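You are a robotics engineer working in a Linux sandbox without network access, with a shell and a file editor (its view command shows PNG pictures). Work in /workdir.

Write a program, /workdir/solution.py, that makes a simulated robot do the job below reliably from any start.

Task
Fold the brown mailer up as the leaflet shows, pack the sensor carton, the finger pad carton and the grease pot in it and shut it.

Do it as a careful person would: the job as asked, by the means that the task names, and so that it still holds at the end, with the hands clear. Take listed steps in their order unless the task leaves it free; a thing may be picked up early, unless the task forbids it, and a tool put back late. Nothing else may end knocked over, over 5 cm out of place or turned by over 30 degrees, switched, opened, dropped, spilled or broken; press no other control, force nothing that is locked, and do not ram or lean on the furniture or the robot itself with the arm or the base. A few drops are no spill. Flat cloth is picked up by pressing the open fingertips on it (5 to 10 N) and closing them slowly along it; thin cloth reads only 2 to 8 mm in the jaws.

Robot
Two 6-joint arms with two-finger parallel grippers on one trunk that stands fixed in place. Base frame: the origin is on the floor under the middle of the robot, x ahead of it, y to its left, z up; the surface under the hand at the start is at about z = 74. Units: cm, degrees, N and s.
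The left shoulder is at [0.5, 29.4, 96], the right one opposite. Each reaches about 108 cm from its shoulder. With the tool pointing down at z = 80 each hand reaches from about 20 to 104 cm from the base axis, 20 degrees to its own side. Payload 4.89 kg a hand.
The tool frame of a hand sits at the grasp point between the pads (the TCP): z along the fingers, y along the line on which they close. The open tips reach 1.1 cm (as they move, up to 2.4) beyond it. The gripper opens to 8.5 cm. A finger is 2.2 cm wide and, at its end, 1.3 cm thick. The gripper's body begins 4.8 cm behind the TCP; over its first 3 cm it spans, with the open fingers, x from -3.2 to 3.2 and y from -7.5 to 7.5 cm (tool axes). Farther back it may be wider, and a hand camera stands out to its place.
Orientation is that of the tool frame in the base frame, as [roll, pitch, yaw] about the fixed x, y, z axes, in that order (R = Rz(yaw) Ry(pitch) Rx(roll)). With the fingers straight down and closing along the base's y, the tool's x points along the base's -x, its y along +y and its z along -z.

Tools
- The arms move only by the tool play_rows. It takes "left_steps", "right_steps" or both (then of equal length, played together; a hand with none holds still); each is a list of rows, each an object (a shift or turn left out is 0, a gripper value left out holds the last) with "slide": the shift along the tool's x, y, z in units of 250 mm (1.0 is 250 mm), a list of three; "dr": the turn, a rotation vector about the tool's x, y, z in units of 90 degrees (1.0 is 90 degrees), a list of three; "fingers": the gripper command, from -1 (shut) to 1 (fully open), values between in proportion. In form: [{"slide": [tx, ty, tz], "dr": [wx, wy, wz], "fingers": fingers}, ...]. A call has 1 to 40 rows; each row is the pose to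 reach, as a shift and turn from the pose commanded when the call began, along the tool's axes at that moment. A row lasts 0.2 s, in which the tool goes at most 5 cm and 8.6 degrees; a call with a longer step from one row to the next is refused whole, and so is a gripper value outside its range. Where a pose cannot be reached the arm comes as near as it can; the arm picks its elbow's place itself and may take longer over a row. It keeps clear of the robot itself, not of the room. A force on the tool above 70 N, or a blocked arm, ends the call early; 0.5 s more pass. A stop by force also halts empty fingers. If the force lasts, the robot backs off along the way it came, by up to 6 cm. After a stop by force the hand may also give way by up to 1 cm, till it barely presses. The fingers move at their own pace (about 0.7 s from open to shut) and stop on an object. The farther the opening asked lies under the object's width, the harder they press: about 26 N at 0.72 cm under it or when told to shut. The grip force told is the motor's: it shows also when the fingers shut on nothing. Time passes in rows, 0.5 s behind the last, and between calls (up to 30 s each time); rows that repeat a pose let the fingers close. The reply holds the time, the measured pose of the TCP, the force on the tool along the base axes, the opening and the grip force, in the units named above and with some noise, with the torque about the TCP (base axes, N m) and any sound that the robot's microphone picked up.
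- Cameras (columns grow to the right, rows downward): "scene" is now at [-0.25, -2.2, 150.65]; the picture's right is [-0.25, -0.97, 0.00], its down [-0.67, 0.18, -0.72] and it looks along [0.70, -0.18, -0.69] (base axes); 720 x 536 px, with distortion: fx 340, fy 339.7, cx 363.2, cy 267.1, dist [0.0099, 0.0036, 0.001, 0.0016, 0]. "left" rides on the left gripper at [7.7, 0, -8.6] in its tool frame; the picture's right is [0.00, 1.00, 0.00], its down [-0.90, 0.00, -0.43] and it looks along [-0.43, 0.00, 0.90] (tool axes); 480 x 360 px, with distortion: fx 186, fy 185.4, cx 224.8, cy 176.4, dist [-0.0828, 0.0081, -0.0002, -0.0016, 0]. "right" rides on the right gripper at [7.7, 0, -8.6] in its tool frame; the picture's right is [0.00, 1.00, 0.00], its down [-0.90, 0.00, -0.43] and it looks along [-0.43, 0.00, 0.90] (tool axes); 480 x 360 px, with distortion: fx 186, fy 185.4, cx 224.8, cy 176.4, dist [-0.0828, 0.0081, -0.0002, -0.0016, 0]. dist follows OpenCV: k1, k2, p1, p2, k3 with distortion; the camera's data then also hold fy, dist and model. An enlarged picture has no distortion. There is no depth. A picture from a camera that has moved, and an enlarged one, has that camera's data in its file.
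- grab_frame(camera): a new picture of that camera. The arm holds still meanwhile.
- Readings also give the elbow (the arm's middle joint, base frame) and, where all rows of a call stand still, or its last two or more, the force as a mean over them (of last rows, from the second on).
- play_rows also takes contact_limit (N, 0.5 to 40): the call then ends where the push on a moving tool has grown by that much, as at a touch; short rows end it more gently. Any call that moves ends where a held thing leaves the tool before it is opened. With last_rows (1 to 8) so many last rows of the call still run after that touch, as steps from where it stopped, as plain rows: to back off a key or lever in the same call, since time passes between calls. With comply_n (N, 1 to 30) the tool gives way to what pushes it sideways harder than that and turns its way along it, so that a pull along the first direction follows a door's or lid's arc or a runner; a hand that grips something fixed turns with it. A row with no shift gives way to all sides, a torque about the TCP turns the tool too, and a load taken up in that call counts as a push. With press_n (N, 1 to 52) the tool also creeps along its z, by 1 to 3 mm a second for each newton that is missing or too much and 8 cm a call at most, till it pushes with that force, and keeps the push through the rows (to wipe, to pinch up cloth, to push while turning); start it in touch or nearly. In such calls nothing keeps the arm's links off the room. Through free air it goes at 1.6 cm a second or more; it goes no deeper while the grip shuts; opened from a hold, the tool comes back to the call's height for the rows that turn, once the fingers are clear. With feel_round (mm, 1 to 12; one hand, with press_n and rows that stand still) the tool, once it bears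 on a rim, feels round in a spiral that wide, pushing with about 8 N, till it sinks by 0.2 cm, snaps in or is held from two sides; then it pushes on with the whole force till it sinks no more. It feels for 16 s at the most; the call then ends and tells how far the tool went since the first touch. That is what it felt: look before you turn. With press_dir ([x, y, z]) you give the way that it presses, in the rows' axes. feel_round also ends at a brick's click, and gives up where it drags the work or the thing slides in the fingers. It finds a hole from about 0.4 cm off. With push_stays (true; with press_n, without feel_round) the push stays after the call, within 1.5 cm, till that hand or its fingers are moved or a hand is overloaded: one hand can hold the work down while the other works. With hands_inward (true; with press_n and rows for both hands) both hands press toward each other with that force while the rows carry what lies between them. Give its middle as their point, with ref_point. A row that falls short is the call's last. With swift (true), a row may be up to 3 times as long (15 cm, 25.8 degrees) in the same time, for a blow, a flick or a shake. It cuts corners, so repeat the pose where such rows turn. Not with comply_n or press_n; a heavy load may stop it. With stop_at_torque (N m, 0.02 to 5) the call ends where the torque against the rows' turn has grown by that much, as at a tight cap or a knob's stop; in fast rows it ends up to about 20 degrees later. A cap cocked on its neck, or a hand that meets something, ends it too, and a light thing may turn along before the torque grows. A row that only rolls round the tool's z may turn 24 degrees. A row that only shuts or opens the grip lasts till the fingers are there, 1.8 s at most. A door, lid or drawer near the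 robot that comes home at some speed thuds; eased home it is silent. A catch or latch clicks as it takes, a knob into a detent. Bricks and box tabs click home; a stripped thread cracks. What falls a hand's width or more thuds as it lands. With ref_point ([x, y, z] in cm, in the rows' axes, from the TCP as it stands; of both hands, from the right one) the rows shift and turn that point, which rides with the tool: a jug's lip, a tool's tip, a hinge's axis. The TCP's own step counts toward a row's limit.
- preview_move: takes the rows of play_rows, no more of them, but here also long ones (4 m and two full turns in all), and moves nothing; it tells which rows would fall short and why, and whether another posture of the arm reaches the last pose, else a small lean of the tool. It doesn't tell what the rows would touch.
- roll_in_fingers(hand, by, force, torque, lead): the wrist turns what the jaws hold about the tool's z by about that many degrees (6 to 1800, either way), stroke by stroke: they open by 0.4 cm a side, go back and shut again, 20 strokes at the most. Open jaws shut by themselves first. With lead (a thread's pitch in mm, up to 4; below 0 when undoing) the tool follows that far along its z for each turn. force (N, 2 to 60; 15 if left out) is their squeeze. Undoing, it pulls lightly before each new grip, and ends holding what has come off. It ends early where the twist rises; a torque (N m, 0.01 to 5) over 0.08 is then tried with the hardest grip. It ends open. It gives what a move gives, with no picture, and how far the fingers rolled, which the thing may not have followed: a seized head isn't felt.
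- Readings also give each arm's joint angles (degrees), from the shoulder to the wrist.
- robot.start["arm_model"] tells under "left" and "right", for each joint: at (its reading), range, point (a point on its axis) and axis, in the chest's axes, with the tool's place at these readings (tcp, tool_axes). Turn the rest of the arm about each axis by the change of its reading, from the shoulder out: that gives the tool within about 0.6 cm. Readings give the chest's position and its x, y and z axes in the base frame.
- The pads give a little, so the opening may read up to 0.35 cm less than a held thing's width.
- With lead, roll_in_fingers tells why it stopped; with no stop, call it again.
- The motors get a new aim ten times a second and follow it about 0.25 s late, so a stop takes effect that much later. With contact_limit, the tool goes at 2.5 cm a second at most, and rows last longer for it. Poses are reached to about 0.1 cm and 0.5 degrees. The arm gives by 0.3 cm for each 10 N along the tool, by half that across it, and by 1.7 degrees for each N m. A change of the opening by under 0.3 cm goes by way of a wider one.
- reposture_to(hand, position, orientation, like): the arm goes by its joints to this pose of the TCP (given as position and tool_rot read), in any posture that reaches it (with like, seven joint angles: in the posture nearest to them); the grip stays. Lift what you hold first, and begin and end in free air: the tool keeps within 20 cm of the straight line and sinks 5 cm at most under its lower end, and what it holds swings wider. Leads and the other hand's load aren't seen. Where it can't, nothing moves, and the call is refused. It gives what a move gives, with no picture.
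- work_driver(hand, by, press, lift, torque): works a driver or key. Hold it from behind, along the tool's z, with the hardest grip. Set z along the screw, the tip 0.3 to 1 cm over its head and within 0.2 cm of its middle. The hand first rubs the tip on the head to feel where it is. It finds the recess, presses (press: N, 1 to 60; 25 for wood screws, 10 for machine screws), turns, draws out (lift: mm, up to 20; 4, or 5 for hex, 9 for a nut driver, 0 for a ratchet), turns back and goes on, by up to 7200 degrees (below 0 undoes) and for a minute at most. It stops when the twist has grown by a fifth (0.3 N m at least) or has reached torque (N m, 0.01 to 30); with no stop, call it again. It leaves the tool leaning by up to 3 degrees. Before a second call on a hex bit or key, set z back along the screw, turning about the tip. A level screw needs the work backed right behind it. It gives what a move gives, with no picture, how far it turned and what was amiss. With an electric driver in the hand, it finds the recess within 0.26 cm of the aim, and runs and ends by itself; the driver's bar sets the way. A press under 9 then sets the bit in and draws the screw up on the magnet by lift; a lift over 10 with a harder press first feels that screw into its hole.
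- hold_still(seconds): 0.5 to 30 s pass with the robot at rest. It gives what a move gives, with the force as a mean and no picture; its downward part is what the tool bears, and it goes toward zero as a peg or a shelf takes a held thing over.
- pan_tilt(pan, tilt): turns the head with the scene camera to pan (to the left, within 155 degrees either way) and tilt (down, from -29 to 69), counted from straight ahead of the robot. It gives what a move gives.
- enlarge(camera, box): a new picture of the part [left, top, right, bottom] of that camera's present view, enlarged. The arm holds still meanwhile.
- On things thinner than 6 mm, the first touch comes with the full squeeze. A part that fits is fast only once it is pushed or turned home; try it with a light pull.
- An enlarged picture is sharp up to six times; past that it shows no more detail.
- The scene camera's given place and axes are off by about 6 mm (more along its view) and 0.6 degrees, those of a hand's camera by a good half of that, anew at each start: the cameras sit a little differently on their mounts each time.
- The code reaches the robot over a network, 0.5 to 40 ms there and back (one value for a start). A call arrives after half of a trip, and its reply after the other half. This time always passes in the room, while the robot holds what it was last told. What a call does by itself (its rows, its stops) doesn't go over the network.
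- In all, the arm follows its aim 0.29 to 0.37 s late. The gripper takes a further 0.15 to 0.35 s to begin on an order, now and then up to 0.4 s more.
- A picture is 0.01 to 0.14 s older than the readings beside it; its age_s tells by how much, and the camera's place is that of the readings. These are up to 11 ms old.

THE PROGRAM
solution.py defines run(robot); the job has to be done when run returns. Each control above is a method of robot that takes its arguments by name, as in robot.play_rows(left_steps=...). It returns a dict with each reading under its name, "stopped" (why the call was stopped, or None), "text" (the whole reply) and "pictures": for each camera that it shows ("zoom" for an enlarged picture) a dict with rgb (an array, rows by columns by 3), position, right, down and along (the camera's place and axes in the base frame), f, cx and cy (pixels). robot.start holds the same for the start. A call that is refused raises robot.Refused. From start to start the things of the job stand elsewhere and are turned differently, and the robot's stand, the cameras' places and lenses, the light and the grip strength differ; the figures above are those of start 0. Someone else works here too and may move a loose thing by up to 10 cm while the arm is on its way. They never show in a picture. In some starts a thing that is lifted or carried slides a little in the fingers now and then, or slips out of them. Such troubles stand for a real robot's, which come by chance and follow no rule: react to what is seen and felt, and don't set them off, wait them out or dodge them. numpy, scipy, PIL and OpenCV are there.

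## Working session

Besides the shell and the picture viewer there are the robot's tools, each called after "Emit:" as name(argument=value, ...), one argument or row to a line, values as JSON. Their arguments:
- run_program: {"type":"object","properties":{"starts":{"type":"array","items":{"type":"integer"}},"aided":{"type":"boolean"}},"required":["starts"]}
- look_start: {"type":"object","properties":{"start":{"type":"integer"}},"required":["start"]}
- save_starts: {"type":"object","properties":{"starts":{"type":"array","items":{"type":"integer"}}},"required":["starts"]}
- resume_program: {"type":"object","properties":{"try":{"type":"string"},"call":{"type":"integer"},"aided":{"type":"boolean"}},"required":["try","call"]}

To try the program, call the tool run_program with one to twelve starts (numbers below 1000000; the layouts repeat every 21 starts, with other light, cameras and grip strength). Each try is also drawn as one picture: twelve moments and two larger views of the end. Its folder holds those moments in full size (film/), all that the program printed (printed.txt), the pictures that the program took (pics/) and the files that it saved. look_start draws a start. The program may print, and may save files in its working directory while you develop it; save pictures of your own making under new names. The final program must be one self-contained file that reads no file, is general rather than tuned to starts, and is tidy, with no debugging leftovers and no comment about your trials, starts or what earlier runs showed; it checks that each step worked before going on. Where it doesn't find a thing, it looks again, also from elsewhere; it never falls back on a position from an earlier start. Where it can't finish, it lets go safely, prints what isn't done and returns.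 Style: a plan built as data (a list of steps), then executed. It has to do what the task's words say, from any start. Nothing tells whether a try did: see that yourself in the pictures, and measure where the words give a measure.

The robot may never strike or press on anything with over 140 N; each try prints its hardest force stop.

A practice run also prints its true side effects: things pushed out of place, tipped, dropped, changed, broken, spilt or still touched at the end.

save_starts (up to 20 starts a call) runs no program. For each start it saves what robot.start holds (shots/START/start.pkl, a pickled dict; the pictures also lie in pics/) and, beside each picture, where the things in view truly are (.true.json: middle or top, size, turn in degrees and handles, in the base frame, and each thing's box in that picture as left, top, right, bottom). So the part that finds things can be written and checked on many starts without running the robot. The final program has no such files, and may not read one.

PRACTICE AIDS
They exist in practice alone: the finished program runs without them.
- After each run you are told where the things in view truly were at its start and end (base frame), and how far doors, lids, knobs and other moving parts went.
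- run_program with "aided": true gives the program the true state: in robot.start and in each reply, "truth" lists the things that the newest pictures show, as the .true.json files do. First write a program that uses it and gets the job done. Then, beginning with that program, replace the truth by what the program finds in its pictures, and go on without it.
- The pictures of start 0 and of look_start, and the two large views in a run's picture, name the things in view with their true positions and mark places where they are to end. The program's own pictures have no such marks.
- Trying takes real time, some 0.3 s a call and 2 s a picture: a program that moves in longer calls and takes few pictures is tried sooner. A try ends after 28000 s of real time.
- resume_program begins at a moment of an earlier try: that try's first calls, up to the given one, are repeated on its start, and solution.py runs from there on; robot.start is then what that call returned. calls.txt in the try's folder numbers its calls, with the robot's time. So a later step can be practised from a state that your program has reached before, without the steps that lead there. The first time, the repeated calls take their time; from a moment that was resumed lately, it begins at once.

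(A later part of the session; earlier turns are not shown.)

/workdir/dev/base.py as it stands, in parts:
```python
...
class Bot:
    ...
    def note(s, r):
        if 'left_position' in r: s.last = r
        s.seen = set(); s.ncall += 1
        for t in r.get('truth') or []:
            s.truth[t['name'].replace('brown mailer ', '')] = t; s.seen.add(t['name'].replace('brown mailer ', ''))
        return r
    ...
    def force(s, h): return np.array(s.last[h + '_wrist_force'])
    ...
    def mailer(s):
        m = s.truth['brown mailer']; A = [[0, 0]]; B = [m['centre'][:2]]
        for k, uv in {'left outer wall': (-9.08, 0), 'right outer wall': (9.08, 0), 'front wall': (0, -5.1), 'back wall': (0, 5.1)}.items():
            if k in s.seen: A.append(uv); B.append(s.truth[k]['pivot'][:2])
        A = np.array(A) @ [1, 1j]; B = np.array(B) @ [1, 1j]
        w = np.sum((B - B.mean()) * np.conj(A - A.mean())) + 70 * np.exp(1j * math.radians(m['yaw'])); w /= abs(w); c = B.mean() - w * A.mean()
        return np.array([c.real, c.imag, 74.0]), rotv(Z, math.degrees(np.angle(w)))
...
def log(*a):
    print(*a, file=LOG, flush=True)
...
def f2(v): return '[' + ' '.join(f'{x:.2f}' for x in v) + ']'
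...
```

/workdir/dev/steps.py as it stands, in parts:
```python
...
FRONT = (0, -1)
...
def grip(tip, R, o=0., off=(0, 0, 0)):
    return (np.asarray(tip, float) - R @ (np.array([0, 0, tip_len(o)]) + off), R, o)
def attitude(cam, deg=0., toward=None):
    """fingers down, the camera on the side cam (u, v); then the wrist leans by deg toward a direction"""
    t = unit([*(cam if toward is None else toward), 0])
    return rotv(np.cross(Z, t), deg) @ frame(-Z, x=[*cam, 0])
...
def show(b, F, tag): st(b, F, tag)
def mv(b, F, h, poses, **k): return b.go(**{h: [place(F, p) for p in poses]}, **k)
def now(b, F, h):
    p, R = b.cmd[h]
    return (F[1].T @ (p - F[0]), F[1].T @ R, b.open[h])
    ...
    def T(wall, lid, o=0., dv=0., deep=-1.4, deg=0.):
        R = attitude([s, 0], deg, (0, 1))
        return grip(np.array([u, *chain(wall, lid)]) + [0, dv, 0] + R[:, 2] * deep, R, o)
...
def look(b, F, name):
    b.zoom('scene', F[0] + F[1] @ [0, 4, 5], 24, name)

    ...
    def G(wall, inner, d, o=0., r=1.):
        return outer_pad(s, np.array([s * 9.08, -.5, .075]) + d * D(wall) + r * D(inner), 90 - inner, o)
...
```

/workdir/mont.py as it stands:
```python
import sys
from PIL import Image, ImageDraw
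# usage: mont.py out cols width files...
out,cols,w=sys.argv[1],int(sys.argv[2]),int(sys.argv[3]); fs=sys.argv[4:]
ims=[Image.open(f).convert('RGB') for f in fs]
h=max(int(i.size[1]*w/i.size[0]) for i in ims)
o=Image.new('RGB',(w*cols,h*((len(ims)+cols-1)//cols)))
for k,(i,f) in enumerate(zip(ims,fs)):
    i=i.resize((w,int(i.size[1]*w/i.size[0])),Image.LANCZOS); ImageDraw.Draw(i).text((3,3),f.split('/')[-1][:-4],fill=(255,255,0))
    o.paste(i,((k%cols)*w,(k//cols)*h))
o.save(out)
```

```bash
cd /workdir && cat dev/steps.py && cat dev/e7.py dev/e8.py && cat dev/fake.py mk dt lg
```

```text
HAND = {1: 'right', -1: 'left'}
FRONT = (0, -1)
def place(F, pose):
    return (F[0] + F[1] @ pose[0], F[1] @ pose[1], pose[2])
def grip(tip, R, o=0., off=(0, 0, 0)):
    return (np.asarray(tip, float) - R @ (np.array([0, 0, tip_len(o)]) + off), R, o)
def attitude(cam, deg=0., toward=None):
    """fingers down, the camera on the side cam (u, v); then the wrist leans by deg toward a direction"""
    t = unit([*(cam if toward is None else toward), 0])
    return rotv(np.cross(Z, t), deg) @ frame(-Z, x=[*cam, 0])
def pushing(point, normal, R):
    """closed fingers that touch the plane through point from the side normal"""
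    n = unit(normal); t = (R.T @ n)[:2]; half = np.array([1.1, 1.3])
    corner = -half * np.clip(t * 4, -1, 1)
    return grip(point + n * (half @ abs(t) + corner @ t), R, 0., (*corner, 0))
def standing(uv, R):
    """closed fingers with their lowest corner on the card"""
    return grip([*uv, .15 + 1.1 * abs(R[2, 0]) + 1.3 * abs(R[2, 1])], R)
def chain(wall, lid):
    """the tuck flap's crease for the angles of back wall and lid to the table"""
    a, b = math.radians(wall), math.radians(lid)
    return 5.1 + 5.18 * math.cos(a) + 9.97 * math.cos(b), .075 + 5.18 * math.sin(a) + 9.97 * math.sin(b)
def polar(hinge, out, r, deg):
    a = math.radians(deg)
    return np.array([*hinge, 0.]) + np.array([*out, 0.]) * r * math.cos(a) + Z * r * math.sin(a)
def at_edge(point, out, R):
    """upright closed fingers, with the lower edge that faces against out at point"""
    return pushing(point, [*out, 0], R)
def raised(pose, z):
    p, R, o = pose
    return (p + Z * max(0., z - (p + R[:, 2] * tip_len(o))[2]), R, o)

def show(b, F, tag): st(b, F, tag)
def mv(b, F, h, poses, **k): return b.go(**{h: [place(F, p) for p in poses]}, **k)
def now(b, F, h):
    p, R = b.cmd[h]
    return (F[1].T @ (p - F[0]), F[1].T @ R, b.open[h])
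def transit(b, F, z, **goals):
    ways = {h: [place(F, p) for p in (raised(now(b, F, h), z), raised(g, z), g)] for h, g in goals.items()}
    paths = {h: [] for h in goals}
    for i in range(3):
        part = {h: b.path(h, [w[i]], start=paths[h][-1][:2] if i else None) for h, w in ways.items()}
        n = max(map(len, part.values()))
        for h in goals: paths[h] += part[h] + part[h][-1:] * (n - len(part[h]))
    return b.play(paths)
def dwell(b, t): b.note(b.r.hold_still(seconds=t))
def sync(b, h):
    b.cmd[h] = b.pose(h)
def let_go(b, h):
    p, R = b.cmd[h]
    for _ in range(2):
        if not b.go(v=.6, hold=2, **{h: [(p + Z * 3.6, R)]})['stopped']: break
    sync(b, h)
def hold_down(b, h, against=np.zeros(3), n=42):
    touch(b, h); p, R = b.cmd[h]
    opts = dict(press_n=n, push_stays=True, press_dir=(R.T @ -Z).tolist())
    radial = unit((p - [6, 42 * SIDE[h], 0]) * [1, 1, 0])
    b.go(v=.06, hold=4, opts=opts, **{h: [(p - radial * .2, R)]})
    p, R = b.cmd[h]; side = (b.force(h) - against) * [1, 1, 0]
    if np.linalg.norm(side) > 3: b.go(v=.06, hold=2, opts=opts, **{h: [(p + side / 40, R)]})
def lift_flap(b, F, h, hinge, out, L, finger, top, drift=(0, 0)):
    """crease a flat flap by friction on its edge, then get under it and push it over to the angle top"""
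    hinge = np.array(hinge, float); out = np.array(out, float)
    E = lambda d, z: finger(polar(hinge, out, L + d, 0) + Z * z)
    push = lambda: (F[1].T @ b.force(h))[:2] @ out
    for bite in (.35, .47, .6):
        mv(b, F, h, [E(.8, .5)], v=1.5, hold=2); sync(b, h)
        way, d = [E(.5, -.03)], -.25
        for _ in range(6):
            mv(b, F, h, way + [E(d, -.03)], v=.3, hold=2); way = []
            if push() > 3: break
            d -= .2
        found = d + push() / 30; pivot = hinge + out * found
        arc = lambda a: finger(polar(pivot, out, L - bite, a) - Z * .03)
        b.play({h: [place(F, arc(a)) for a in (0, 0, 1.5, 3.5, 6, 9, 13, 18, 24, 30, 36, 42, 42, 42)]}); show(b, F, f'42 {found:.2f}')
        mv(b, F, h, [shifted(arc(42), [*out * 1.2, -.8]), E(found + .7, 1.), E(found + .5, .1)], v=1., hold=1); show(b, F, 'let down')
        def P(a):
            q = polar(pivot + np.array(drift) * np.clip((a - 70) / 50, 0, 1), out, L - (a > 90), a)
            q[2] = max(.1, q[2] - np.interp(a, [45, 90], [.7, 1.]) * (a <= 90) + np.interp(a, [90, 180], [0, .15]))
            return finger(q)
        b.play({h: [place(F, P(a)) for a in (0, 8, 13, 18, 24, 30, 36, 43, 50, 50, 50, 50)]}); show(b, F, '50')
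        if push() > 1.: break
    if top > 50: mv(b, F, h, [P(a) for a in list(range(58, top, 8)) + [top]], v=.8, hold=3); show(b, F, f'top {top}')
    P.found = found
    return P
def back_wall(b, F, s):
    w, k = HAND[s], HAND[-s]; u = s * 1.
    H = standing([-s * 4.5, -3], attitude(FRONT, 35, [-s * .7, -1])); R = attitude(FRONT)
    transit(b, F, 12, **{k: raised(H, 2.), w: at_edge(np.array([u, 26., 2.]), (0, 1), R)})
    hold_down(b, k, F[1] @ [0, -4, 0]); show(b, F, 'held')
    P = lift_flap(b, F, w, (u, 20.25), (0, 1), 4.85, lambda q: at_edge(q, (0, 1), R), 135)
    u = s * 1.
    def T(wall, lid, o=0., dv=0., deep=-1.4, deg=0.):
        R = attitude([s, 0], deg, (0, 1))
        return grip(np.array([u, *chain(wall, lid)]) + [0, dv, 0] + R[:, 2] * deep, R, o)
    L = lambda wall, lid, o=0.: T(wall, lid, o, 0., 1.5, 90. - lid)
    mv(b, F, w, [P(110), P(85), P(60), raised(P(60), 7), raised(T(0, 0, 5., .5), 7)], v=1.8, hold=1); sync(b, w)
    mv(b, F, w, [T(0, 0, 5., .5)], v=1.8, hold=1); show(b, F, 'straddle')
    mv(b, F, w, [T(0, 0, 3., .3), T(0, 0, 0.)], hold=4); show(b, F, 'pinched')
    mv(b, F, w, [T(a, a + min(14, a)) for a in range(0, 81, 8)], v=1.8, hold=1); show(b, F, 'lifted')
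    mv(b, F, w, [T(80, 94, .9)], hold=2); show(b, F, 'loose')
    mv(b, F, w, [L(90, 90, .9)], v=.8, hold=1); show(b, F, 'down')
    mv(b, F, w, [L(90, 90)], hold=3); show(b, F, 'on lid')
    mv(b, F, w, [L(*k) for k in ((95, 85), (105, 80), (120, 78))], v=.8, hold=1); show(b, F, '120')
    mv(b, F, w, [L(*k) for k in ((135, 80), (148, 84), (157, 87), (165, 89))], v=.8, hold=2); dwell(b, 8); show(b, F, 'over')
    mv(b, F, w, [L(*k) for k in ((150, 85), (130, 77), (112, 70), (98, 64))], v=1.2); show(b, F, 'back')
    mv(b, F, w, [L(98, 64, 4.)], hold=3); show(b, F, 'open')
    p, R, o = L(98, 64, 4.)
    mv(b, F, w, [(p - R[:, 2] * 8, R, o)], v=1.5); show(b, F, 'free')
def front_wall(b, F, s):
    w, k = HAND[s], HAND[-s]; R = attitude(FRONT)
    H = standing([-s * 3.5, 2.7], attitude(FRONT, 33, [-s, -.15]))
    let_go(b, k); show(b, F, 'let go')
    transit(b, F, 3, **{k: raised(H, 2.)}); F = b.mailer()
    transit(b, F, 22, **{w: at_edge(np.array([s * 2.6, -11.2, 2.]), FRONT, R)})
    hold_down(b, k, F[1] @ [0, 4, 0]); show(b, F, 'held')
    P = lift_flap(b, F, w, (s * 2.6, -5.1), FRONT, 5.2, lambda q: at_edge(q, FRONT, R), 157, drift=(s * 4, 0)); dwell(b, 7)
    mv(b, F, w, [P(a) for a in (150, 130, 110, 90, 70)] + [raised(P(70), 8)], v=1.5); show(b, F, 'free')
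def look(b, F, name):
    b.zoom('scene', F[0] + F[1] @ [0, 4, 5], 24, name)

def ear_pose(s, e, a):
    """the finger behind the ear on side s of the front (e = -1) or back (e = 1) wall, at its angle a"""
    t = math.radians(a); r = np.interp(a, [40, 90], [3.3, 2.6])
    along, normal = np.array([s * math.cos(t), -e * math.sin(t), 0]), np.array([s * math.sin(t), e * math.cos(t), 0])
    if e < 0:
        turn = math.radians(np.interp(a, [-10, 20, 120], [-20, 10, 85]))
        R = rotv(along, -s * np.interp(a, [60, 130], [18, 8])) @ attitude([-s * math.cos(turn), -math.sin(turn)])
        if R[:, 2] @ normal > 0: R = rotv(along, s * np.interp(a, [60, 130], [18, 8])) @ attitude([-s * math.cos(turn), -math.sin(turn)])
    else:
        turn = math.radians(np.interp(a, [20, 120], [10, 85]))
        cam = [s * math.cos(turn), -math.sin(turn)]
        R = attitude(cam, np.interp(a, [0, 60, 120], [42, 30, 14]), np.array(cam) + [s * .6, 0])
    return pushing(np.array([s * 8.85, e * 5.1, np.interp(a, [130, 155], [2.3, 1.1])]) + along * r + normal * .08, normal, R)
def ear_way(s, e, top):
    first = ear_pose(s, e, 10)
    way = [shifted(first, [s * du, dv, 0]) for du, dv in ((3.5, 5.7), (-1.1, 5.3), (-.2, 2.5))] if e > 0 else [ear_pose(s, e, a) for a in range(-60, 10, 10)]
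    return way + [ear_pose(s, e, a) for a in list(range(10, top, 10)) + [top]]
def holder(s):
    return standing([-s * 4.7, -1.3], attitude(FRONT, 15))
def side_holder(s):
    return grip([-s * 12.8, 0, .15 + 1.1 * math.sin(math.radians(15))], attitude([-s, 0], 15), 7.)

def ears(b, F, s, top=165, es=(1, -1)):
    w = HAND[s]
    for e in es:
        way = ear_way(s, e, top)
        transit(b, F, 8, **{w: way[0]})
        mv(b, F, w, way[1:], v=1.2, hold=2); dwell(b, 4); show(b, F, f'ear {s} {e}')
        back = ear_pose(s, e, 125)
        mv(b, F, w, [ear_pose(s, e, 145), back, raised(back, 7.5)], v=1.2, hold=2); show(b, F, 'free')
def outer_pad(s, point, deg, o):
    """open fingers, the lower edge of the outer pad at point"""
    a = math.radians(deg)
    return grip(point + np.array([-s * math.cos(a), 0, math.sin(a)]) * o / 2, attitude(FRONT, deg, [s, 0]), o)
def straddle(s, z, deg, o):
    """the outer finger against the standing outer wall"""
    a = math.radians(deg)
    return grip([s * (9.17 - o / 2 * math.cos(a)), 0, z + o / 2 * math.sin(a)], attitude(FRONT, deg, [s, 0]), o)
def shifted(pose, d): return (pose[0] + d, pose[1], pose[2])
def side_wall(b, F, s):
    w = HAND[s]; R = attitude(FRONT); V = lambda pose, v: shifted(pose, [0, v, 0])
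    finger = lambda q: outer_pad(s, q, 5, 5.)
    transit(b, F, 9, **{w: finger(np.array([s * 20.6, -2.5, 2.]))})
    found = lift_flap(b, F, w, (s * 14.52, -2.5), (s, 0), 5.33, finger, 50).found
    D = lambda a: np.array([s * math.cos(math.radians(a)), 0, math.sin(math.radians(a))])
    def G(wall, inner, d, o=0., r=1.):
        return outer_pad(s, np.array([s * 9.08, -.5, .075]) + d * D(wall) + r * D(inner), 90 - inner, o)
    mv(b, F, w, [G(0, 58, 5.7, 5, 3.6), G(0, 66, 5.7, 4, 2.8)], v=.8, hold=1); show(b, F, '66')
    mv(b, F, w, [G(0, 66, 5.7, 3, 1.8)] + [G(0, 66, 5.7, o) for o in (2, 1, 0)], v=.8, hold=4); show(b, F, 'pinched')
    mv(b, F, w, [G(a, a + 66, 5.65) for a in (12, 24, 35)], v=.8, hold=2); show(b, F, 'lifted')
    most = 0
    for k in range(8):
        mv(b, F, w, [G(35, 104 + 2 * k, 5.2 - .2 * k)], v=.5, hold=2); show(b, F, f"press {k} {b.last['%s_opening' % w]}")
        push = (F[1].T @ b.force(w)) @ D(35)
        if push < most - 2 or push > 35: break
        most = max(most, push)
    mv(b, F, w, [G(35, 115, 5.1)], v=.5, hold=1); dwell(b, 3); show(b, F, 'eased')
    mv(b, F, w, [G(50, 110, 5.3), G(70, 105, 5.4), G(90, 102, 5.5)], v=.8, hold=1); dwell(b, 4); show(b, F, 'up')
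    mv(b, F, w, [G(70, 105, 5.4), G(52, 105, 5.4), G(52, 105, 5.4, 3)], v=.8, hold=3); show(b, F, 'open')
    mv(b, F, w, [G(52, 105, 5.4, 3, 7)], v=2., hold=1); show(b, F, 'off')
    W = lambda d: V(shifted(straddle(s, 3.4, 45, 4.5), [s * d, 0, 0]), 1)
    mv(b, F, w, [raised(W(9), 11), W(9)], v=2.5, hold=1); show(b, F, 'V')
    for d in (4, 2, 0):
        mv(b, F, w, [W(d)], v=.8, hold=2); show(b, F, f'V {d}')
    for k in ((3.2, 30, 4.3), (3., 15, 4.), (2.4, 0, 3.3), (2.1, 0, 2.2), (2., 0, 1.2)):
        mv(b, F, w, [V(straddle(s, *k), 1)], v=.6, w=5, hold=1); show(b, F, f'straddle {k}')
    mv(b, F, w, [grip([s * 8.84, 1, 2], R, 0.)], v=.6, hold=5); show(b, F, 'squeezed')
    mv(b, F, w, [grip([s * 8.84, 1, 2], R, 3.)], v=.6, hold=4); show(b, F, 'opened')
    mv(b, F, w, [grip([s * 8.84, 1, 9], R, 3.)], v=2); show(b, F, 'free')

def aside(s): return grip([s * 17, -8, 14], attitude(FRONT))
def swap(b, F, s, H, against=(0, 0, 0)):
    """the hand of side s works next, the other one holds"""
    let_go(b, HAND[s]) if b.force(HAND[s])[2] > 10 else None
    transit(b, F, 8, **{HAND[s]: aside(s)})
    b.note(b.r.grab_frame(camera='scene')); F = b.mailer()
    transit(b, F, 8, **{HAND[-s]: raised(H, 1.6)})
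    hold_down(b, HAND[-s], F[1] @ against); F = b.mailer(); show(b, F, 'held')
    return F

def drag(b, F, h, goal, yaw, s=1, n=30):
    G = (np.array([*goal, 74.]), rotv(Z, yaw)); P = grip([s * 11.7, 0, .15], attitude([s, 0]), 8.2)
    transit(b, F, 12, **{h: raised(P, 1.)}); touch(b, h); p, R = b.cmd[h]
    opts = dict(press_n=n, press_dir=(R.T @ -Z).tolist())
    b.go(hold=3, opts=opts, **{h: [(p, R)]}); p, R = b.cmd[h]; show(b, F, 'pressed'); log(F[1].T @ b.last[h + '_moment'])
    way = []
    for t in np.linspace(0, 1, 12)[1:]:
        T = slerp(F[1], G[1], t) @ F[1].T
        way.append((F[0] + (G[0] - F[0]) * t + T @ (p - F[0]), T @ R))
    b.go(v=1.5, w=6, hold=1, opts=opts, **{h: way}); show(b, G, 'dragged'); log(G[1].T @ b.last[h + '_moment'])
    let_go(b, h); show(b, G, 'free')
def run(robot):
    b=Bot(robot); F=b.mailer()
    transit(b,F,25,left=aside(-1)); drag(b,F,'right',(64,-16),-105); transit(b,F,12,right=aside(1)); b.note(robot.grab_frame(camera='scene')); F=b.mailer()
    back_wall(b,F,1); F=b.mailer()
    front_wall(b,F,1); let_go(b,'left')
    F=swap(b,F,1,side_holder(1)); ears(b,F,1)
    transit(b,F,8,right=aside(1))
    F=swap(b,F,-1,side_holder(-1)); ears(b,F,-1); look(b,F,'b'); let_go(b,'right')
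    F=swap(b,F,-1,holder(-1),(-4,0,0))
    side_wall(b,b.mailer(),-1); look(b,F,'c')
def run(robot):
    b=Bot(robot); b.note(robot.grab_frame(camera='scene')); F=b.mailer(); R=attitude(FRONT)
    b.open['right']=0.
    transit(b,F,9,left=aside(-1))
    F=swap(b,F,1,holder(1),(4,0,0))
    side_wall(b,b.mailer(),1); look(b,F,'c'); F=b.mailer()
    mv(b,F,'right',[grip([8.84,1,9],R,0)],hold=3)
    for z in (4.8,4.2,3.4,2.6,1.8,1.2,.5):
        mv(b,F,'right',[grip([12.8,0,max(z,now(b,F,'right')[0][2]-2.4)],R,0),grip([12.8,0,z],R,0)],v=2,hold=1); sync(b,'right')
        touch(b,'right',3.5,2.,F[1]@[-1,0,0]); show(b,F,f'probe {z}')
"""dry run of solution.py against a robot that merely follows"""
import sys,json,glob,pickle,numpy as np,os,importlib.util
from scipy.spatial.transform import Rotation as Rot
s=sys.argv[1]
class Fake:
    class Refused(Exception): pass
    def __init__(me):
        me.start=pickle.load(open(f'/workdir/shots/{s}/start.pkl','rb')); T={}
        for f in glob.glob(f'/workdir/shots/{s}/pics/*.true.json'):
            for t in json.load(open(f))['things']: T[t['name']]=t
        me.start['truth']=list(T.values()); 
        if len(sys.argv)>2:
            x,y,a=map(float,sys.argv[2:5]); me.start['truth']=[dict(name='brown mailer',centre=[x,y,74.1],yaw=a,tilt=0)]
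        me.r=dict(me.start); me.r['text']='t:'
        me.r['pictures']=dict(me.r['pictures'],zoom=me.r['pictures']['scene'])
    def play_rows(me,**k):
        me.r=dict(me.r)
        for h in ('left','right'):
            rows=k.get(h+'_steps')
            if not rows: continue
            assert len(rows)<=40
            p=np.array(me.r[h+'_position']); R=Rot.from_euler('xyz',me.r[h+'_tool_rot'],degrees=True)
            a=np.zeros(3); Q=Rot.identity()
            for row in rows:
                q=Rot.from_rotvec(np.array(row['dr'])*np.pi/2)
                assert np.linalg.norm(np.array(row['slide'])-a)*25<=5.001,'long'; assert (Q.inv()*q).magnitude()<=np.radians(8.601),('turn',np.degrees((Q.inv()*q).magnitude()))
                a=np.array(row['slide']); Q=q
                if 'fingers' in row: me.r[h+'_opening']=(row['fingers']+1)*4.25
            me.r[h+'_position']=(p+R.apply(a*25)).tolist(); me.r[h+'_tool_rot']=(R*Q).as_euler('xyz',degrees=True).tolist()
        me.r['t']+=.5+.2*len(k.get('left_steps') or k['right_steps'])
        return me.r
    def __getattr__(me,n): return lambda **k: me.r
os.makedirs('/tmp/fake',exist_ok=True); os.chdir('/tmp/fake')
spec=importlib.util.spec_from_file_location('sol','/workdir/solution.py'); m=importlib.util.module_from_spec(spec); spec.loader.exec_module(m)
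m.run(Fake()); print('dry run ok'); os.system('grep CHECK /tmp/fake/log.txt')
#!/bin/bash
cat "$@" > /workdir/solution.py; python3 -m py_compile /workdir/solution.py
#!/bin/bash
cd /tmp/fake; cat /workdir/dev/{base,kin,model,design,steps}.py /workdir/$1 > t.py; python3 t.py
#!/usr/bin/env python3
import sys,glob,re
n=int(sys.argv[1]) if len(sys.argv)>1 else 60; k=int(sys.argv[2]) if len(sys.argv)>2 else 1
d=sorted(glob.glob('/workdir/runs/*'))[-k]; print(d)
L=open(d+'/log.txt').read().split('\n')[:-1]; last={}; out=[]
for l in L:
    m=re.match(r'(#\d+ \d+s .*?) (l:.*?\] F\[.*?\]) (r:.*?\] F\[.*?\])(.*) (M=.*)',l)
    if not m: out.append(l[:200]); continue
    o=[m[1]]
    for key,t in (('l',m[2]),('r',m[3])):
        v=[float(x) for x in re.findall(r'-?\d+\.\d+',t)]
        if key not in last or max(abs(a-b) for a,b in zip(v[:3],last[key][:3]))>.15 or max(abs(a-b) for a,b in zip(v[3:],last[key][3:]))>2.5: o.append(t); last[key]=v
    o.append(re.sub(r'[A-Z]+=-?\d+\??','',m[4]).strip())
    for a,v,q in re.findall(r'([A-Z]+)=(-?\d+)(\??)',m[4]):
        if not q and abs(int(v)-last.get(a,0))>=2: o.append(f'{a}={v}'); last[a]=int(v)
    v=[float(x) for x in re.findall(r'-?\d+\.?\d*',m[5])]
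    if 'M' not in last or max(abs(a-b) for a,b in zip(v[:3],last['M'][:3]))>.25 or max(abs(a-b) for a,b in zip(v[3:],last['M'][3:]))>1.5: o.append(m[5]); last['M']=v
    out.append(' '.join(x for x in o if x))
print('\n'.join(out[-n:]))
```

View /workdir/start0/pics/000_scene.png

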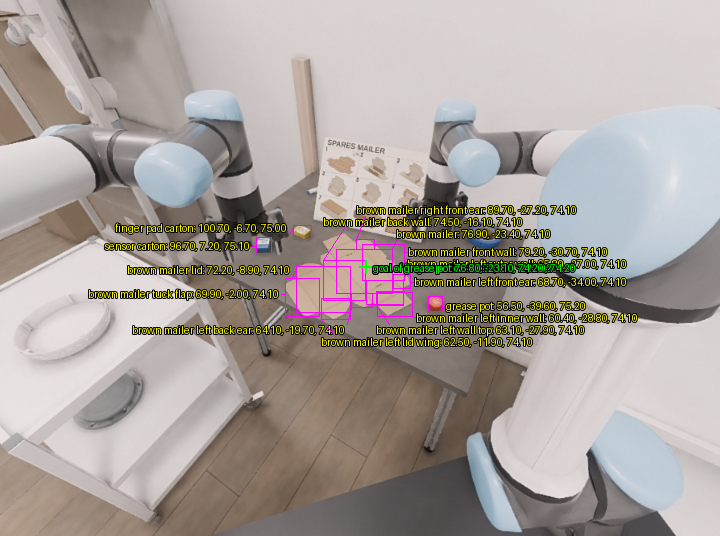

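```bash
cd /workdir && ls runs && ls runs/027_start10 && ./lg 40 && cat dev/design.py && ls *.png
```

```text
002_start4
003_start10
004_start10
005_start10
006_start5
007_start5
008_start5
009_start5
010_start5
011_start10
012_start10
013_start10
014_start10
015_start10
016_start10
017_start10
018_start10
019_start10
020_start10
021_start10
022_start10
023_start10
024_start10
025_start10
026_start10
027_start10
c.png
calls.txt
film
film.png
log.txt
pics
printed.txt
solution.py
/workdir/runs/027_start10
#3 271s pinched l:[-15.11 -0.39 2.12] F[-7.6 2.5 3.2] r:[4.74 -1.47 0.41] F[-0.1 0.4 41.0] BW=84 FW=85 LBE=94 LFE=96 LIW=78 RBE=91 RFE=92 M=[63.8, -15.9, 74.1] -105.0 t0
#4 273s (20, 95, 5.5)0.2 l:[-14.35 -0.41 3.43] F[-6.0 2.9 0.3] LIW=75 LOW=12 LWT=8
#5 275s (35, 105, 5.4)0.2 l:[-13.51 -0.42 4.69] F[-7.4 1.8 2.3] LIW=71 LOW=27
#6 276s (38, 108, 5.0)0.2 l:[-13.15 -0.43 4.89] F[-14.0 -0.7 6.2] LOW=29 LWT=10
#7 277s (38, 108, 4.8)0.24 l:[-13.11 -0.42 4.82] F[-16.7 -0.7 8.2] LWT=12
#8 279s (38, 108, 4.6)0.4 l:[-13.01 -0.40 4.61] F[-17.7 -1.7 10.2] LIW=74 LOW=27 LWT=14
#9 280s (38, 108, 4.4)0.5 r:[4.80 -1.48 0.41] F[4.2 0.3 41.4]
#10 281s (38, 108, 4.2)0.34 l:[-12.63 -0.38 4.22] F[-15.1 -0.8 5.0] LIW=-4 LOW=20 LWT=98
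#11 288s dwelt LIW=-44 LWT=133
#12 289s (45, 110, 5.0) l:[-12.32 -0.35 4.94] F[-5.7 1.4 2.9] LIW=-26 LOW=30 LWT=107
CHECK {'gap': 0.8326419555588196, 'spare': 11.491164770226703, 'roll': 20.94454882531973}
#13 291s (65, 110, 5.3) l:[-11.00 -0.39 6.34] F[-4.3 3.9 4.7] LIW=-34 LOW=51 LWT=94
CHECK {'gap': -0.37224775684949574, 'spare': 10.037204426459354, 'roll': 23.097952439894335}
#14 292s (85, 112, 5.4) l:[-9.16 -0.40 7.05] F[-2.7 0.6 9.2] LIW=-56 LOW=72 LWT=96
CHECK {'gap': 0.384522666991834, 'spare': 10.601403010937332, 'roll': 22.16942854513806}
#16 300s open l:[-10.32 -0.44 5.60] F[-0.0 0.1 0.0] LIW=-7 LOW=40 LWT=81
#17 301s off l:[-9.22 -0.54 11.03] F[0.7 0.2 -0.1] LWT=78
#18 304s V l:[-16.55 1.05 5.16] F[0.4 0.5 -0.4]
#19 306s V 4 l:[-11.62 1.16 5.04] F[-0.9 0.2 -0.4] LIW=-3 LOW=49 LWT=87
#20 308s V 2.5 l:[-10.06 1.08 5.12] F[-0.1 0.4 0.1] LOW=54 LWT=92
#21 309s V 1.2 l:[-8.80 1.03 5.06] F[-0.1 -0.7 0.8] LIW=-1 LOW=67 LWT=89
#22 311s V 0 l:[-7.59 1.01 5.10] F[-1.0 0.0 -0.1] LIW=-6 LOW=85 LWT=79
#23 313s straddle (3.2, 30, 4.3) l:[-7.39 1.04 4.36] F[0.1 0.4 0.0] LIW=1 LWT=93
#24 315s straddle (3.0, 15, 4.0) l:[-7.24 1.05 3.69] F[-1.2 0.2 1.8] LBE=99 LIW=33 LOW=88 LWT=79
#25 316s straddle (2.4, 0, 3.3) l:[-7.43 1.07 2.45] F[-0.1 1.0 -0.3] LBE=90 LFE=90 LIW=39 LWT=97
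#26 318s straddle (2.1, 0, 2.2) l:[-8.02 1.03 2.15] F[1.3 -1.2 -1.2] LIW=55
#27 319s straddle (2.0, 0, 1.2) l:[-8.31 1.04 2.13] F[4.7 0.1 2.4] BW=86 LIW=69 LWT=95
#28 321s squeezed l:[-8.72 1.07 2.18] F[2.7 -2.7 5.8] r:[4.84 -1.47 0.40] F[1.6 0.5 42.2] LIW=102 LOW=90 LWT=78
   !! heard: click
#29 324s opened l:[-8.76 1.06 2.14] F[0.3 -0.2 0.2] LIW=90 LWT=89
#30 325s free l:[-8.80 1.02 9.11] F[-0.2 0.6 -0.3]
"""offline clearance and drawing (dev only)"""
from scipy.spatial import ConvexHull
def hand_boxes(o):
    t = tip_len(o); w = o / 2
    B = {'palm': (-1.9, 1.9, -3.2, 3.2, -8, -4.8), 'body': (-3.7, 3.7, -3.9, 3.9, -30, -7), 'cam': (5.6, 9.9, -2.2, 2.2, -11.6, -7.1), 'block': (-5.5, -3.2, -2, 2, -11.3, -6.4)}
    for s, n in ((1, '+'), (-1, '-')):
        y = lambda a, b: tuple(sorted((s * a, s * b)))
        B['pad' + n] = (-1.1, 1.1, *y(w, w + 1.3), t - 3.75, t)
        B['heel' + n] = (-1.4, 1.4, *y(w, w + 3.1), t - 5.7, t - 3.9)
        B['link' + n] = (-1.9, 1.9, *y(w / 2, w / 2 + 2), -7, t - 5.)
        B['knuckle' + n] = (-1.3, 1.3, *y(5.5, 7.5), -9, t - 5.7)
    return B
_pts = {}
def panel_pts(ang, step=.3):
    if not _pts:
        for n, (_, _, _, o) in PANELS.items():
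            o = np.array(o, np.float32); g = np.stack(np.meshgrid(np.arange(o[:, 0].min(), o[:, 0].max(), .6), np.arange(o[:, 1].min(), o[:, 1].max(), .6)), -1).reshape(-1, 2)
            g = [p for p in g if cv2.pointPolygonTest(o, tuple(map(float, p)), False) > 0]
            e = [np.linspace(a, b, int(np.linalg.norm(b - a) / step) + 2) for a, b in zip(o, np.roll(o, 1, 0))]
            P = np.vstack(e + ([np.array(g)] if g else [])); _pts[n] = np.column_stack([P, np.full(len(P), .075)])
    return {n: _pts[n] @ R.T + t for n, (R, t) in panel_poses(ang).items()}
def hits(pose, ang, below=.5, skip=()):
    """parts of a hand (pose in the mailer frame) nearer than below to a panel or the table"""
    p, R, o = pose; out = []; P = {n: (q - p) @ R for n, q in panel_pts(ang).items()}
    for bn, b in hand_boxes(o).items():
        lo, hi = np.array(b[0::2]), np.array(b[1::2]); c = (lo + hi) / 2; hf = (hi - lo) / 2
        zmin = (p + R @ c)[2] - np.abs(R[2]) @ hf
        if zmin < below and not bn.startswith('pad'): out.append((bn, 'table', round(zmin, 2)))
        for n, q in P.items():
            d = np.abs(q - c) - hf; dist = (np.linalg.norm(np.maximum(d, 0), axis=1) + np.minimum(d.max(1), 0)).min() - .075
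            if dist < below and not (bn.startswith('pad') and n in skip): out.append((bn, n, round(float(dist), 2)))
    return out
def draw(poses, ang, views=((0, 0), (90, 0), (0, 90)), S=9, size=(420, 330)):
    ims = []
    for az, el in views:
        V = rotv([1, 0, 0], el) @ rotv(Z, -az); im = np.full((size[1], size[0], 3), 255, np.uint8); faces = []
        for n, q in panel_polys(ang).items(): faces.append((q, (215, 175, 125)))
        for (p, R, o), col in zip(poses, [(90, 120, 220), (90, 190, 110), (200, 90, 90)]):
            for b in hand_boxes(o).values():
                c = np.array([[x, y, z] for x in b[:2] for y in b[2:4] for z in b[4:]]) @ R.T + p
                for f in ([0, 1, 3, 2], [4, 5, 7, 6], [0, 1, 5, 4], [2, 3, 7, 6], [0, 2, 6, 4], [1, 3, 7, 5]): faces.append((c[f], col))
        for q, col in sorted(faces, key=lambda f: -(f[0] @ V.T)[:, 1].mean()):
            w = q @ V.T; px = np.column_stack([size[0] / 2 + S * w[:, 0], (size[1] - 20 if el < 10 else size[1] * .65) - S * w[:, 2]]).astype(np.int32)
            ov = im.copy(); cv2.fillPoly(ov, [px], col); im = cv2.addWeighted(ov, .55, im, .45, 0); cv2.polylines(im, [px], True, (40, 40, 40), 1)
        ims.append(im)
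    return np.hstack(ims)
m0.png
m1.png
rect_raw.png
v.png
v2.png
```

```bash
cd /workdir && python3 - <<'E'
s=open('dev/steps.py').read()
s=s.replace("def G(wall, inner, d, o=0., r=1.):","def G(wall, inner, d, o=0., r=1.2):")
s=s.replace("[G(35, 104 + 2 * k, 5.2 - .2 * k)]","[G(35, 106, 5.1 - .2 * k)]")
s=s.replace("[G(35, 115, 5.1)]","[G(38, 108, 5.)]")
s=s.replace("[G(50, 110, 5.3), G(70, 105, 5.4), G(90, 102, 5.5)]","[G(50, 108, 5.2), G(70, 105, 5.4), G(88, 102, 5.5)]")
open('dev/steps.py','w').write(s)
E
./mk dev/base.py dev/kin.py dev/model.py dev/steps.py dev/e8.py; python3 dev/fake.py 10 63.8 -15.9 -105
```

```text
CHECK {'gap': 0.9482320811084135, 'spare': 34.85317491549878, 'roll': 18.80827721949589}
CHECK {'gap': 0.8275595594893199, 'spare': 34.93137247578688, 'roll': 18.808277219495857}
CHECK {'gap': 0.7922452647541383, 'spare': 35.013021760172705, 'roll': 18.80827721949589}
dry run ok
```

Emit:
resume_program(
  try="027_start10",
  call=130,
  aided=true,
)

```text
start 10: the program ran to its end; ended at 439 s after 61 calls; force stops 0; side effects: spares box is still touched; spares box right side is still touched; picture: runs/028_start10/film.png
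truly, at the start (base frame, cm): brown mailer middle [66.2, -15.5, 74.1], turned -122.0 degrees; sensor carton middle [94.8, -1.0, 75.1], turned -81.0 degrees; brown mailer inside top [66.5, -15.7, 74.2], turned -122.0 degrees; finger pad carton middle [87.6, 19.1, 75.0], turned 163.0 degrees; grease pot middle [69.8, -39.6, 75.2], turned -21.0 degrees; brown mailer right inner wall middle [57.0, -30.2, 74.1], turned to -0.0 degrees (shut 90.0, open 0.0); brown mailer right wall top middle [58.5, -27.8, 74.1], turned to -0.0 degrees (shut 90.0, open 0.0); brown mailer right outer wall middle [60.0, -25.4, 74.1], turned to -0.0 degrees (shut 90.0, open 0.0); brown mailer right back ear middle [66.7, -28.9, 74.1], turned to 0.0 degrees (shut 90.0, open 0.0); brown mailer right front ear middle [53.9, -20.9, 74.1], turned to -0.0 degrees (shut 90.0, open 0.0); brown mailer right lid wing middle [73.9, -32.3, 74.1], turned to 0.0 degrees (shut 90.0, open 0.0); brown mailer back wall middle [72.7, -19.6, 74.1], turned to -0.0 degrees (shut 90.0, open 0.0); brown mailer front wall middle [59.7, -11.4, 74.1], turned to 0.0 degrees (shut 90.0, open 0.0); brown mailer lid middle [79.1, -23.6, 74.1], turned to -0.0 degrees (shut 90.0, open 0.0); brown mailer left front ear middle [65.6, -2.2, 74.1], turned to -0.0 degrees (shut 90.0, open 0.0); brown mailer tuck flap middle [85.3, -27.5, 74.1], turned to -0.0 degrees (shut 90.0, open 0.0)
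truly, at the end (base frame, cm): brown mailer middle [63.8, -16.0, 74.1], turned -104.0 degrees; sensor carton middle [94.8, -1.0, 75.1], turned -81.0 degrees; brown mailer inside top [64.2, -16.1, 74.2], turned -104.0 degrees; finger pad carton middle [87.6, 19.1, 75.0], turned 163.0 degrees; grease pot middle [69.8, -39.6, 75.2], turned -21.0 degrees; brown mailer right outer wall middle [61.6, -24.8, 76.7], turned to 90.5 degrees (shut 90.0, open 0.0); brown mailer right inner wall middle [61.7, -24.3, 76.8], turned to 88.0 degrees (shut 90.0, open 0.0); brown mailer left front ear middle [63.0, -6.6, 76.7], turned to 89.4 degrees (shut 90.0, open 0.0); brown mailer left inner wall middle [65.9, -7.7, 76.8], turned to 88.9 degrees (shut 90.0, open 0.0); brown mailer right wall top middle [61.6, -24.5, 79.3], turned to 91.2 degrees (shut 90.0, open 0.0); brown mailer left outer wall middle [66.1, -7.2, 76.7], turned to 89.4 degrees (shut 90.0, open 0.0); brown mailer right back ear middle [64.6, -25.3, 76.7], turned to 91.2 degrees (shut 90.0, open 0.0); brown mailer right front ear middle [58.6, -23.8, 76.7], turned to 91.2 degrees (shut 90.0, open 0.0); brown mailer left wall top middle [66.0, -7.4, 79.3], turned to 90.3 degrees (shut 90.0, open 0.0); brown mailer front wall middle [58.7, -14.7, 76.7], turned to 85.7 degrees (shut 90.0, open 0.0); brown mailer left back ear middle [69.0, -8.2, 76.7], turned to 89.4 degrees (shut 90.0, open 0.0)
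truly, parts that move: brown mailer right inner wall turns from 90 (shut) to 0 (open) degrees: -0 at the start, -79.7 to 105.3 on the way, 88 at the end; brown mailer right wall top turns from 90 (shut) to 0 (open) degrees: -0 at the start, -0 to 142.1 on the way, 91.2 at the end; brown mailer right outer wall turns from 90 (shut) to 0 (open) degrees: -0 at the start, -0.1 to 91.2 on the way, 90.5 at the end; brown mailer right back ear turns from 90 (shut) to 0 (open) degrees: 0 at the start, 0 to 103 on the way, 91.2 at the end; brown mailer right front ear turns from 90 (shut) to 0 (open) degrees: -0 at the start, -0 to 102.9 on the way, 91.2 at the end; brown mailer right lid wing turns from 90 (shut) to 0 (open) degrees: 0 at the start, 0 to 0.1 on the way, 0.1 at the end; brown mailer back wall turns from 90 (shut) to 0 (open) degrees: -0 at the start, -0 to 85.9 on the way, 85.8 at the end; brown mailer front wall turns from 90 (shut) to 0 (open) degrees: 0 at the start, 0 to 85.9 on the way, 85.7 at the end
```

```bash
cd /workdir && ./lg 60
```

```text
/workdir/runs/028_start10
#9 339s held l:[-4.71 -1.27 0.41] F[1.5 -2.4 40.7] r:[16.97 -8.27 13.80] F[-0.1 0.3 0.1] BW=86 FW=86 LBE=89 LFE=89 LIW=89 LOW=89 LWT=90 L=-38 RBE=91 RFE=92 M=[63.7, -16.1, 74.1] -105.0 t0
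#13 348s 42 -0.05 r:[15.74 -2.45 3.68] F[5.8 -0.0 3.5] RIW=30 RWT=14
#14 350s let down r:[17.69 -2.46 0.31] F[-0.2 0.5 0.8] RIW=11
#15 353s 50 r:[15.35 -2.49 3.57] F[2.4 1.0 0.7] RIW=35 ROW=2
#16 355s 66 l:[-4.78 -1.25 0.39] F[-1.1 -0.6 42.8] r:[14.04 -0.46 3.48] F[1.2 -0.3 0.2] ROW=11 RWT=12
#17 357s pinched r:[14.64 -0.49 1.10] F[-13.4 2.3 -0.2] RIW=45 ROW=8
#18 360s lifted l:[-4.64 -1.25 0.40] F[3.9 -0.1 41.8] r:[13.14 -0.61 4.17] F[-8.5 -0.8 -8.0] RIW=47 ROW=44 RWT=9
#19 361s press 0 0.18 r:[12.98 -0.60 4.30] F[3.6 -2.3 2.9] RIW=49 RWT=12
#20 363s press 1 0.18 r:[12.95 -0.59 4.31] F[7.0 -5.0 8.1]
#21 364s press 2 0.18 r:[12.87 -0.57 4.37] F[10.6 -5.0 11.1] RIW=47 ROW=46 RWT=14
#22 365s press 3 0.18 l:[-4.68 -1.25 0.40] F[1.0 0.4 41.5] RIW=23 ROW=44 RWT=41
#23 366s press 4 0.18 r:[12.51 -0.53 4.01] F[12.1 -6.4 10.0] RIW=-30 ROW=42 RWT=95
#24 367s press 5 0.18 RIW=-44 RWT=109
CHECK {'gap': 0.97508318019026, 'spare': 32.459720469668916, 'roll': 23.86485736428063}
#25 369s press 6 0.18 r:[12.26 -0.50 3.88] F[13.8 -3.9 11.9] RIW=-62 ROW=44 RWT=126
CHECK {'gap': 0.8285371394733947, 'spare': 32.37928095004156, 'roll': 24.0163389320289}
#26 370s press 7 0.18 r:[12.13 -0.51 3.82] F[15.3 -4.1 16.1] RIW=-80 RWT=142
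#28 375s eased r:[12.49 -0.48 4.19] F[-2.0 -1.4 -4.0] RIW=-12 RWT=76
CHECK {'gap': 0.38524228126321813, 'spare': 31.12818253279044, 'roll': 24.814380294971713}
#30 382s up l:[-4.78 -1.21 0.57] F[-0.0 0.5 43.8] r:[8.98 -0.52 6.60] F[0.9 -0.8 -10.5] RIW=-9 ROW=85 RWT=24 M=[63.8, -16.0, 74.5] -104.0 t2
CHECK {'gap': 0.45053661388879385, 'spare': 31.249648882863994, 'roll': 24.568480686076395}
#31 384s open l:[-4.75 -1.23 0.40] F[-0.8 1.0 41.4] r:[10.56 -0.57 4.99] F[0.7 0.3 0.7] ROW=50 RWT=65 M=[63.8, -16.0, 74.1] -104.0 t0
CHECK {'gap': 0.7527587867075145, 'spare': 29.35374507689859, 'roll': 25.879389126861334}
#32 386s off r:[9.05 -0.60 10.68] F[-0.2 0.9 0.0] RWT=63
#33 389s V l:[-4.75 -1.24 0.40] F[2.0 2.2 40.2] r:[16.44 1.01 5.04] F[0.0 0.2 0.0] ROW=46
#34 391s V 4 r:[11.48 0.99 5.06] F[-0.7 -0.2 -0.4] ROW=58 RWT=74
#35 393s V 2 r:[9.53 1.01 5.04] F[0.8 0.0 -0.2] RIW=1 ROW=72 RWT=78
#36 394s V 0 r:[7.40 0.99 5.04] F[0.3 0.5 0.6] ROW=89 RWT=69
#37 397s straddle (3.2, 30, 4.3) r:[7.36 0.95 4.12] F[6.1 -1.7 -0.7] RBE=103 RFE=103 RIW=7 ROW=91 RWT=89
#38 398s straddle (3.0, 15, 4.0) l:[-4.76 -1.24 0.40] F[-0.5 -2.1 41.3] r:[7.07 1.02 3.51] F[0.4 -0.3 0.0] RBE=90 RFE=90 RIW=11 RWT=98
CHECK {'gap': 0.9170581968627218, 'spare': 33.119035985705715, 'roll': 19.838449431054322}
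#39 400s straddle (2.4, 0, 3.3) r:[7.40 1.02 2.51] F[-0.8 0.3 0.6] RIW=34 RWT=101
CHECK {'gap': 0.9067629141166649, 'spare': 33.4518556965962, 'roll': 19.325944062814546}
#40 401s straddle (2.1, 0, 2.2) r:[7.96 1.08 2.15] F[-1.1 -0.3 1.9] RIW=50
#41 403s straddle (2.0, 0, 1.2) r:[8.34 1.04 2.02] F[-4.4 0.4 0.1] RIW=69 ROW=89 RWT=96
#42 405s squeezed r:[8.75 1.08 2.15] F[0.1 1.3 4.0] RIW=105 RWT=75
   !! heard: click
#43 407s opened r:[8.76 1.01 2.02] F[-0.4 0.3 -0.9] RIW=91 RWT=88
#44 408s free r:[8.77 1.02 9.08] F[-0.2 -0.3 0.1]
#49 417s probe 4.8 r:[10.32 0.02 4.75] F[0.8 -0.3 0.0] stopped in row 19 (right hand): the forc
#51 422s probe 4.2 l:[-4.66 -1.32 0.40] F[1.6 1.1 41.4] r:[10.31 0.04 4.27] F[-0.2 1.2 0.6] stopped in row 20 (right hand): the forc
CHECK {'gap': 0.8675752150214653, 'spare': 34.476790597675524, 'roll': 18.259358959784212}
#53 428s probe 3.4 r:[10.52 0.01 3.39] F[0.9 0.5 1.0] stopped in row 18 (right hand): the forc RWT=90
CHECK {'gap': 0.5769931478537169, 'spare': 34.76129338709677, 'roll': 17.690530903481324}
#55 432s probe 2.6 r:[12.05 -0.02 2.69] F[0.6 -0.2 2.0] stopped in row 7 (right hand): the force RIW=89
CHECK {'gap': 0.4801156328015648, 'spare': 34.80484057251765, 'roll': 18.251167650778374}
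#57 434s probe 1.8 r:[12.66 0.01 1.61] F[0.6 -0.2 0.9] stopped in row 4 (right hand): the force
CHECK {'gap': 0.3092737882936094, 'spare': 34.64381847394131, 'roll': 17.756563517225047}
#59 436s probe 1.2 r:[12.71 0.06 1.29] F[0.0 -0.5 0.1] stopped in row 3 (right hand): the force
CHECK {'gap': 0.1679056986335672, 'spare': 34.993263771992375, 'roll': 18.26323239978249}
#61 439s probe 0.5 r:[12.74 -0.01 0.56] F[2.2 -0.2 0.6] stopped in row 3 (right hand): the force
```

```bash
cd /workdir; tail -3 runs/028_start10/calls.txt; cat > dev/e9.py <<'E'
def run(robot):
    b=Bot(robot); b.note(robot.grab_frame(camera='scene')); F=b.mailer(); R=attitude(FRONT)
    b.open['right']=0.; b.open['left']=0.
    for z in (.6,1.3,2.,2.6,3.2,4.):
        mv(b,F,'right',[grip([13.2,0,now(b,F,'right')[0][2]-2.4],R,0),grip([13.2,0,z],R,0)],v=2,hold=1)
        for u in np.arange(12.8,9.5,-.3):
            mv(b,F,'right',[grip([u,0,z],R,0)],v=.5,hold=3)
            f=F[1].T@b.force('right')
            if np.linalg.norm(f)>3: break
        show(b,F,f'probe {z} {u:.1f}'); log(f2(F[1].T@b.last['right_moment']))
    mv(b,F,'right',[grip([13.2,0,10],R,0)],v=2,hold=1)
    look(b,F,'c')
E
./mk dev/base.py dev/kin.py dev/model.py dev/steps.py dev/e9.py
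```

```text
189 436.5 s play_rows
190 437.7 s play_rows
191 438.8 s play_rows
```

Emit:
resume_program(
  try="028_start10",
  call=191,
  aided=true,
)

```text
start 10: the program ran to its end; ended at 495 s after 44 calls; force stops 0; side effects: spares box is still touched; picture: runs/029_start10/film.png
truly, at the start (base frame, cm): brown mailer middle [66.2, -15.5, 74.1], turned -122.0 degrees; sensor carton middle [94.8, -1.0, 75.1], turned -81.0 degrees; brown mailer inside top [66.5, -15.7, 74.2], turned -122.0 degrees; finger pad carton middle [87.6, 19.1, 75.0], turned 163.0 degrees; grease pot middle [69.8, -39.6, 75.2], turned -21.0 degrees; brown mailer right inner wall middle [57.0, -30.2, 74.1], turned to -0.0 degrees (shut 90.0, open 0.0); brown mailer right wall top middle [58.5, -27.8, 74.1], turned to -0.0 degrees (shut 90.0, open 0.0); brown mailer right outer wall middle [60.0, -25.4, 74.1], turned to -0.0 degrees (shut 90.0, open 0.0); brown mailer right back ear middle [66.7, -28.9, 74.1], turned to 0.0 degrees (shut 90.0, open 0.0); brown mailer right front ear middle [53.9, -20.9, 74.1], turned to -0.0 degrees (shut 90.0, open 0.0); brown mailer right lid wing middle [73.9, -32.3, 74.1], turned to 0.0 degrees (shut 90.0, open 0.0); brown mailer back wall middle [72.7, -19.6, 74.1], turned to -0.0 degrees (shut 90.0, open 0.0); brown mailer front wall middle [59.7, -11.4, 74.1], turned to 0.0 degrees (shut 90.0, open 0.0); brown mailer lid middle [79.1, -23.6, 74.1], turned to -0.0 degrees (shut 90.0, open 0.0); brown mailer left front ear middle [65.6, -2.2, 74.1], turned to -0.0 degrees (shut 90.0, open 0.0); brown mailer tuck flap middle [85.3, -27.5, 74.1], turned to -0.0 degrees (shut 90.0, open 0.0)
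truly, at the end (base frame, cm): brown mailer middle [63.8, -16.0, 74.1], turned -104.0 degrees; sensor carton middle [94.8, -1.0, 75.1], turned -81.0 degrees; brown mailer inside top [64.2, -16.1, 74.2], turned -104.0 degrees; finger pad carton middle [87.6, 19.1, 75.0], turned 163.0 degrees; grease pot middle [69.8, -39.6, 75.2], turned -21.0 degrees; brown mailer left front ear middle [63.0, -6.6, 76.7], turned to 89.4 degrees (shut 90.0, open 0.0); brown mailer left inner wall middle [65.9, -7.7, 76.8], turned to 88.7 degrees (shut 90.0, open 0.0); brown mailer left outer wall middle [66.0, -7.2, 76.7], turned to 89.4 degrees (shut 90.0, open 0.0); brown mailer left wall top middle [66.0, -7.4, 79.3], turned to 90.5 degrees (shut 90.0, open 0.0); brown mailer front wall middle [58.7, -14.7, 76.7], turned to 85.5 degrees (shut 90.0, open 0.0); brown mailer left back ear middle [68.9, -8.1, 76.7], turned to 89.4 degrees (shut 90.0, open 0.0); brown mailer right wall top middle [60.8, -28.0, 78.1], turned to 102.6 degrees (shut 90.0, open 0.0); brown mailer back wall middle [68.9, -17.3, 76.7], turned to 86.3 degrees (shut 90.0, open 0.0); brown mailer right lid wing middle [69.9, -28.0, 83.2], turned to 0.1 degrees (shut 90.0, open 0.0); brown mailer right inner wall middle [61.3, -26.2, 76.3], turned to 78.7 degrees (shut 90.0, open 0.0); brown mailer right outer wall middle [61.2, -26.5, 76.0], turned to 47.7 degrees (shut 90.0, open 0.0)
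truly, parts that move: brown mailer right inner wall turns from 90 (shut) to 0 (open) degrees: -0 at the start, -75.7 to 99.6 on the way, 78.7 at the end; brown mailer right wall top turns from 90 (shut) to 0 (open) degrees: -0 at the start, -0 to 154.4 on the way, 102.6 at the end; brown mailer right outer wall turns from 90 (shut) to 0 (open) degrees: -0 at the start, -0.1 to 90.7 on the way, 47.7 at the end; brown mailer right back ear turns from 90 (shut) to 0 (open) degrees: 0 at the start, 0 to 154 on the way, 106.7 at the end; brown mailer right front ear turns from 90 (shut) to 0 (open) degrees: -0 at the start, -0 to 153.8 on the way, 120.7 at the end; brown mailer right lid wing turns from 90 (shut) to 0 (open) degrees: 0 at the start, 0 to 0.1 on the way, 0.1 at the end; brown mailer back wall turns from 90 (shut) to 0 (open) degrees: -0 at the start, -0 to 86.7 on the way, 86.3 at the end; brown mailer front wall turns from 90 (shut) to 0 (open) degrees: 0 at the start, 0 to 85.9 on the way, 85.5 at the end
```

```bash
cd /workdir && grep -v CHECK runs/029*/log.txt | sed 's/l:.*r:/r:/; s/BW.*//' ; python3 mont.py m0.png 2 560 runs/028_start10/c.png runs/029_start10/film/$(ls runs/029_start10/film | sed -n 3p)
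```

```text
#3 439s probe 0.6 12.8 r:[12.82 0.01 0.65] F[4.2 -0.9 7.4]  
[-0.01 0.25 -0.03]
#9 448s probe 1.3 11.6 r:[11.59 0.07 1.18] F[2.9 -0.8 4.5]  
[0.01 0.13 -0.01]
#18 460s probe 2.0 10.7 r:[10.66 -0.02 1.83] F[2.8 -0.0 1.5]  
[0.00 -0.02 -0.01]
   !! heard: click
#28 474s probe 2.6 10.4 r:[10.48 0.04 2.39] F[3.8 0.0 0.3]  
[-0.03 -0.01 0.06]
#31 479s probe 3.2 12.5 r:[12.53 0.06 3.24] F[3.4 0.4 5.7]  
[-0.02 0.04 0.00]
   !! heard: click
#41 493s probe 4.0 10.4 r:[10.40 0.04 3.79] F[2.9 -0.2 -1.4]  
[-0.02 0.00 0.03]
```

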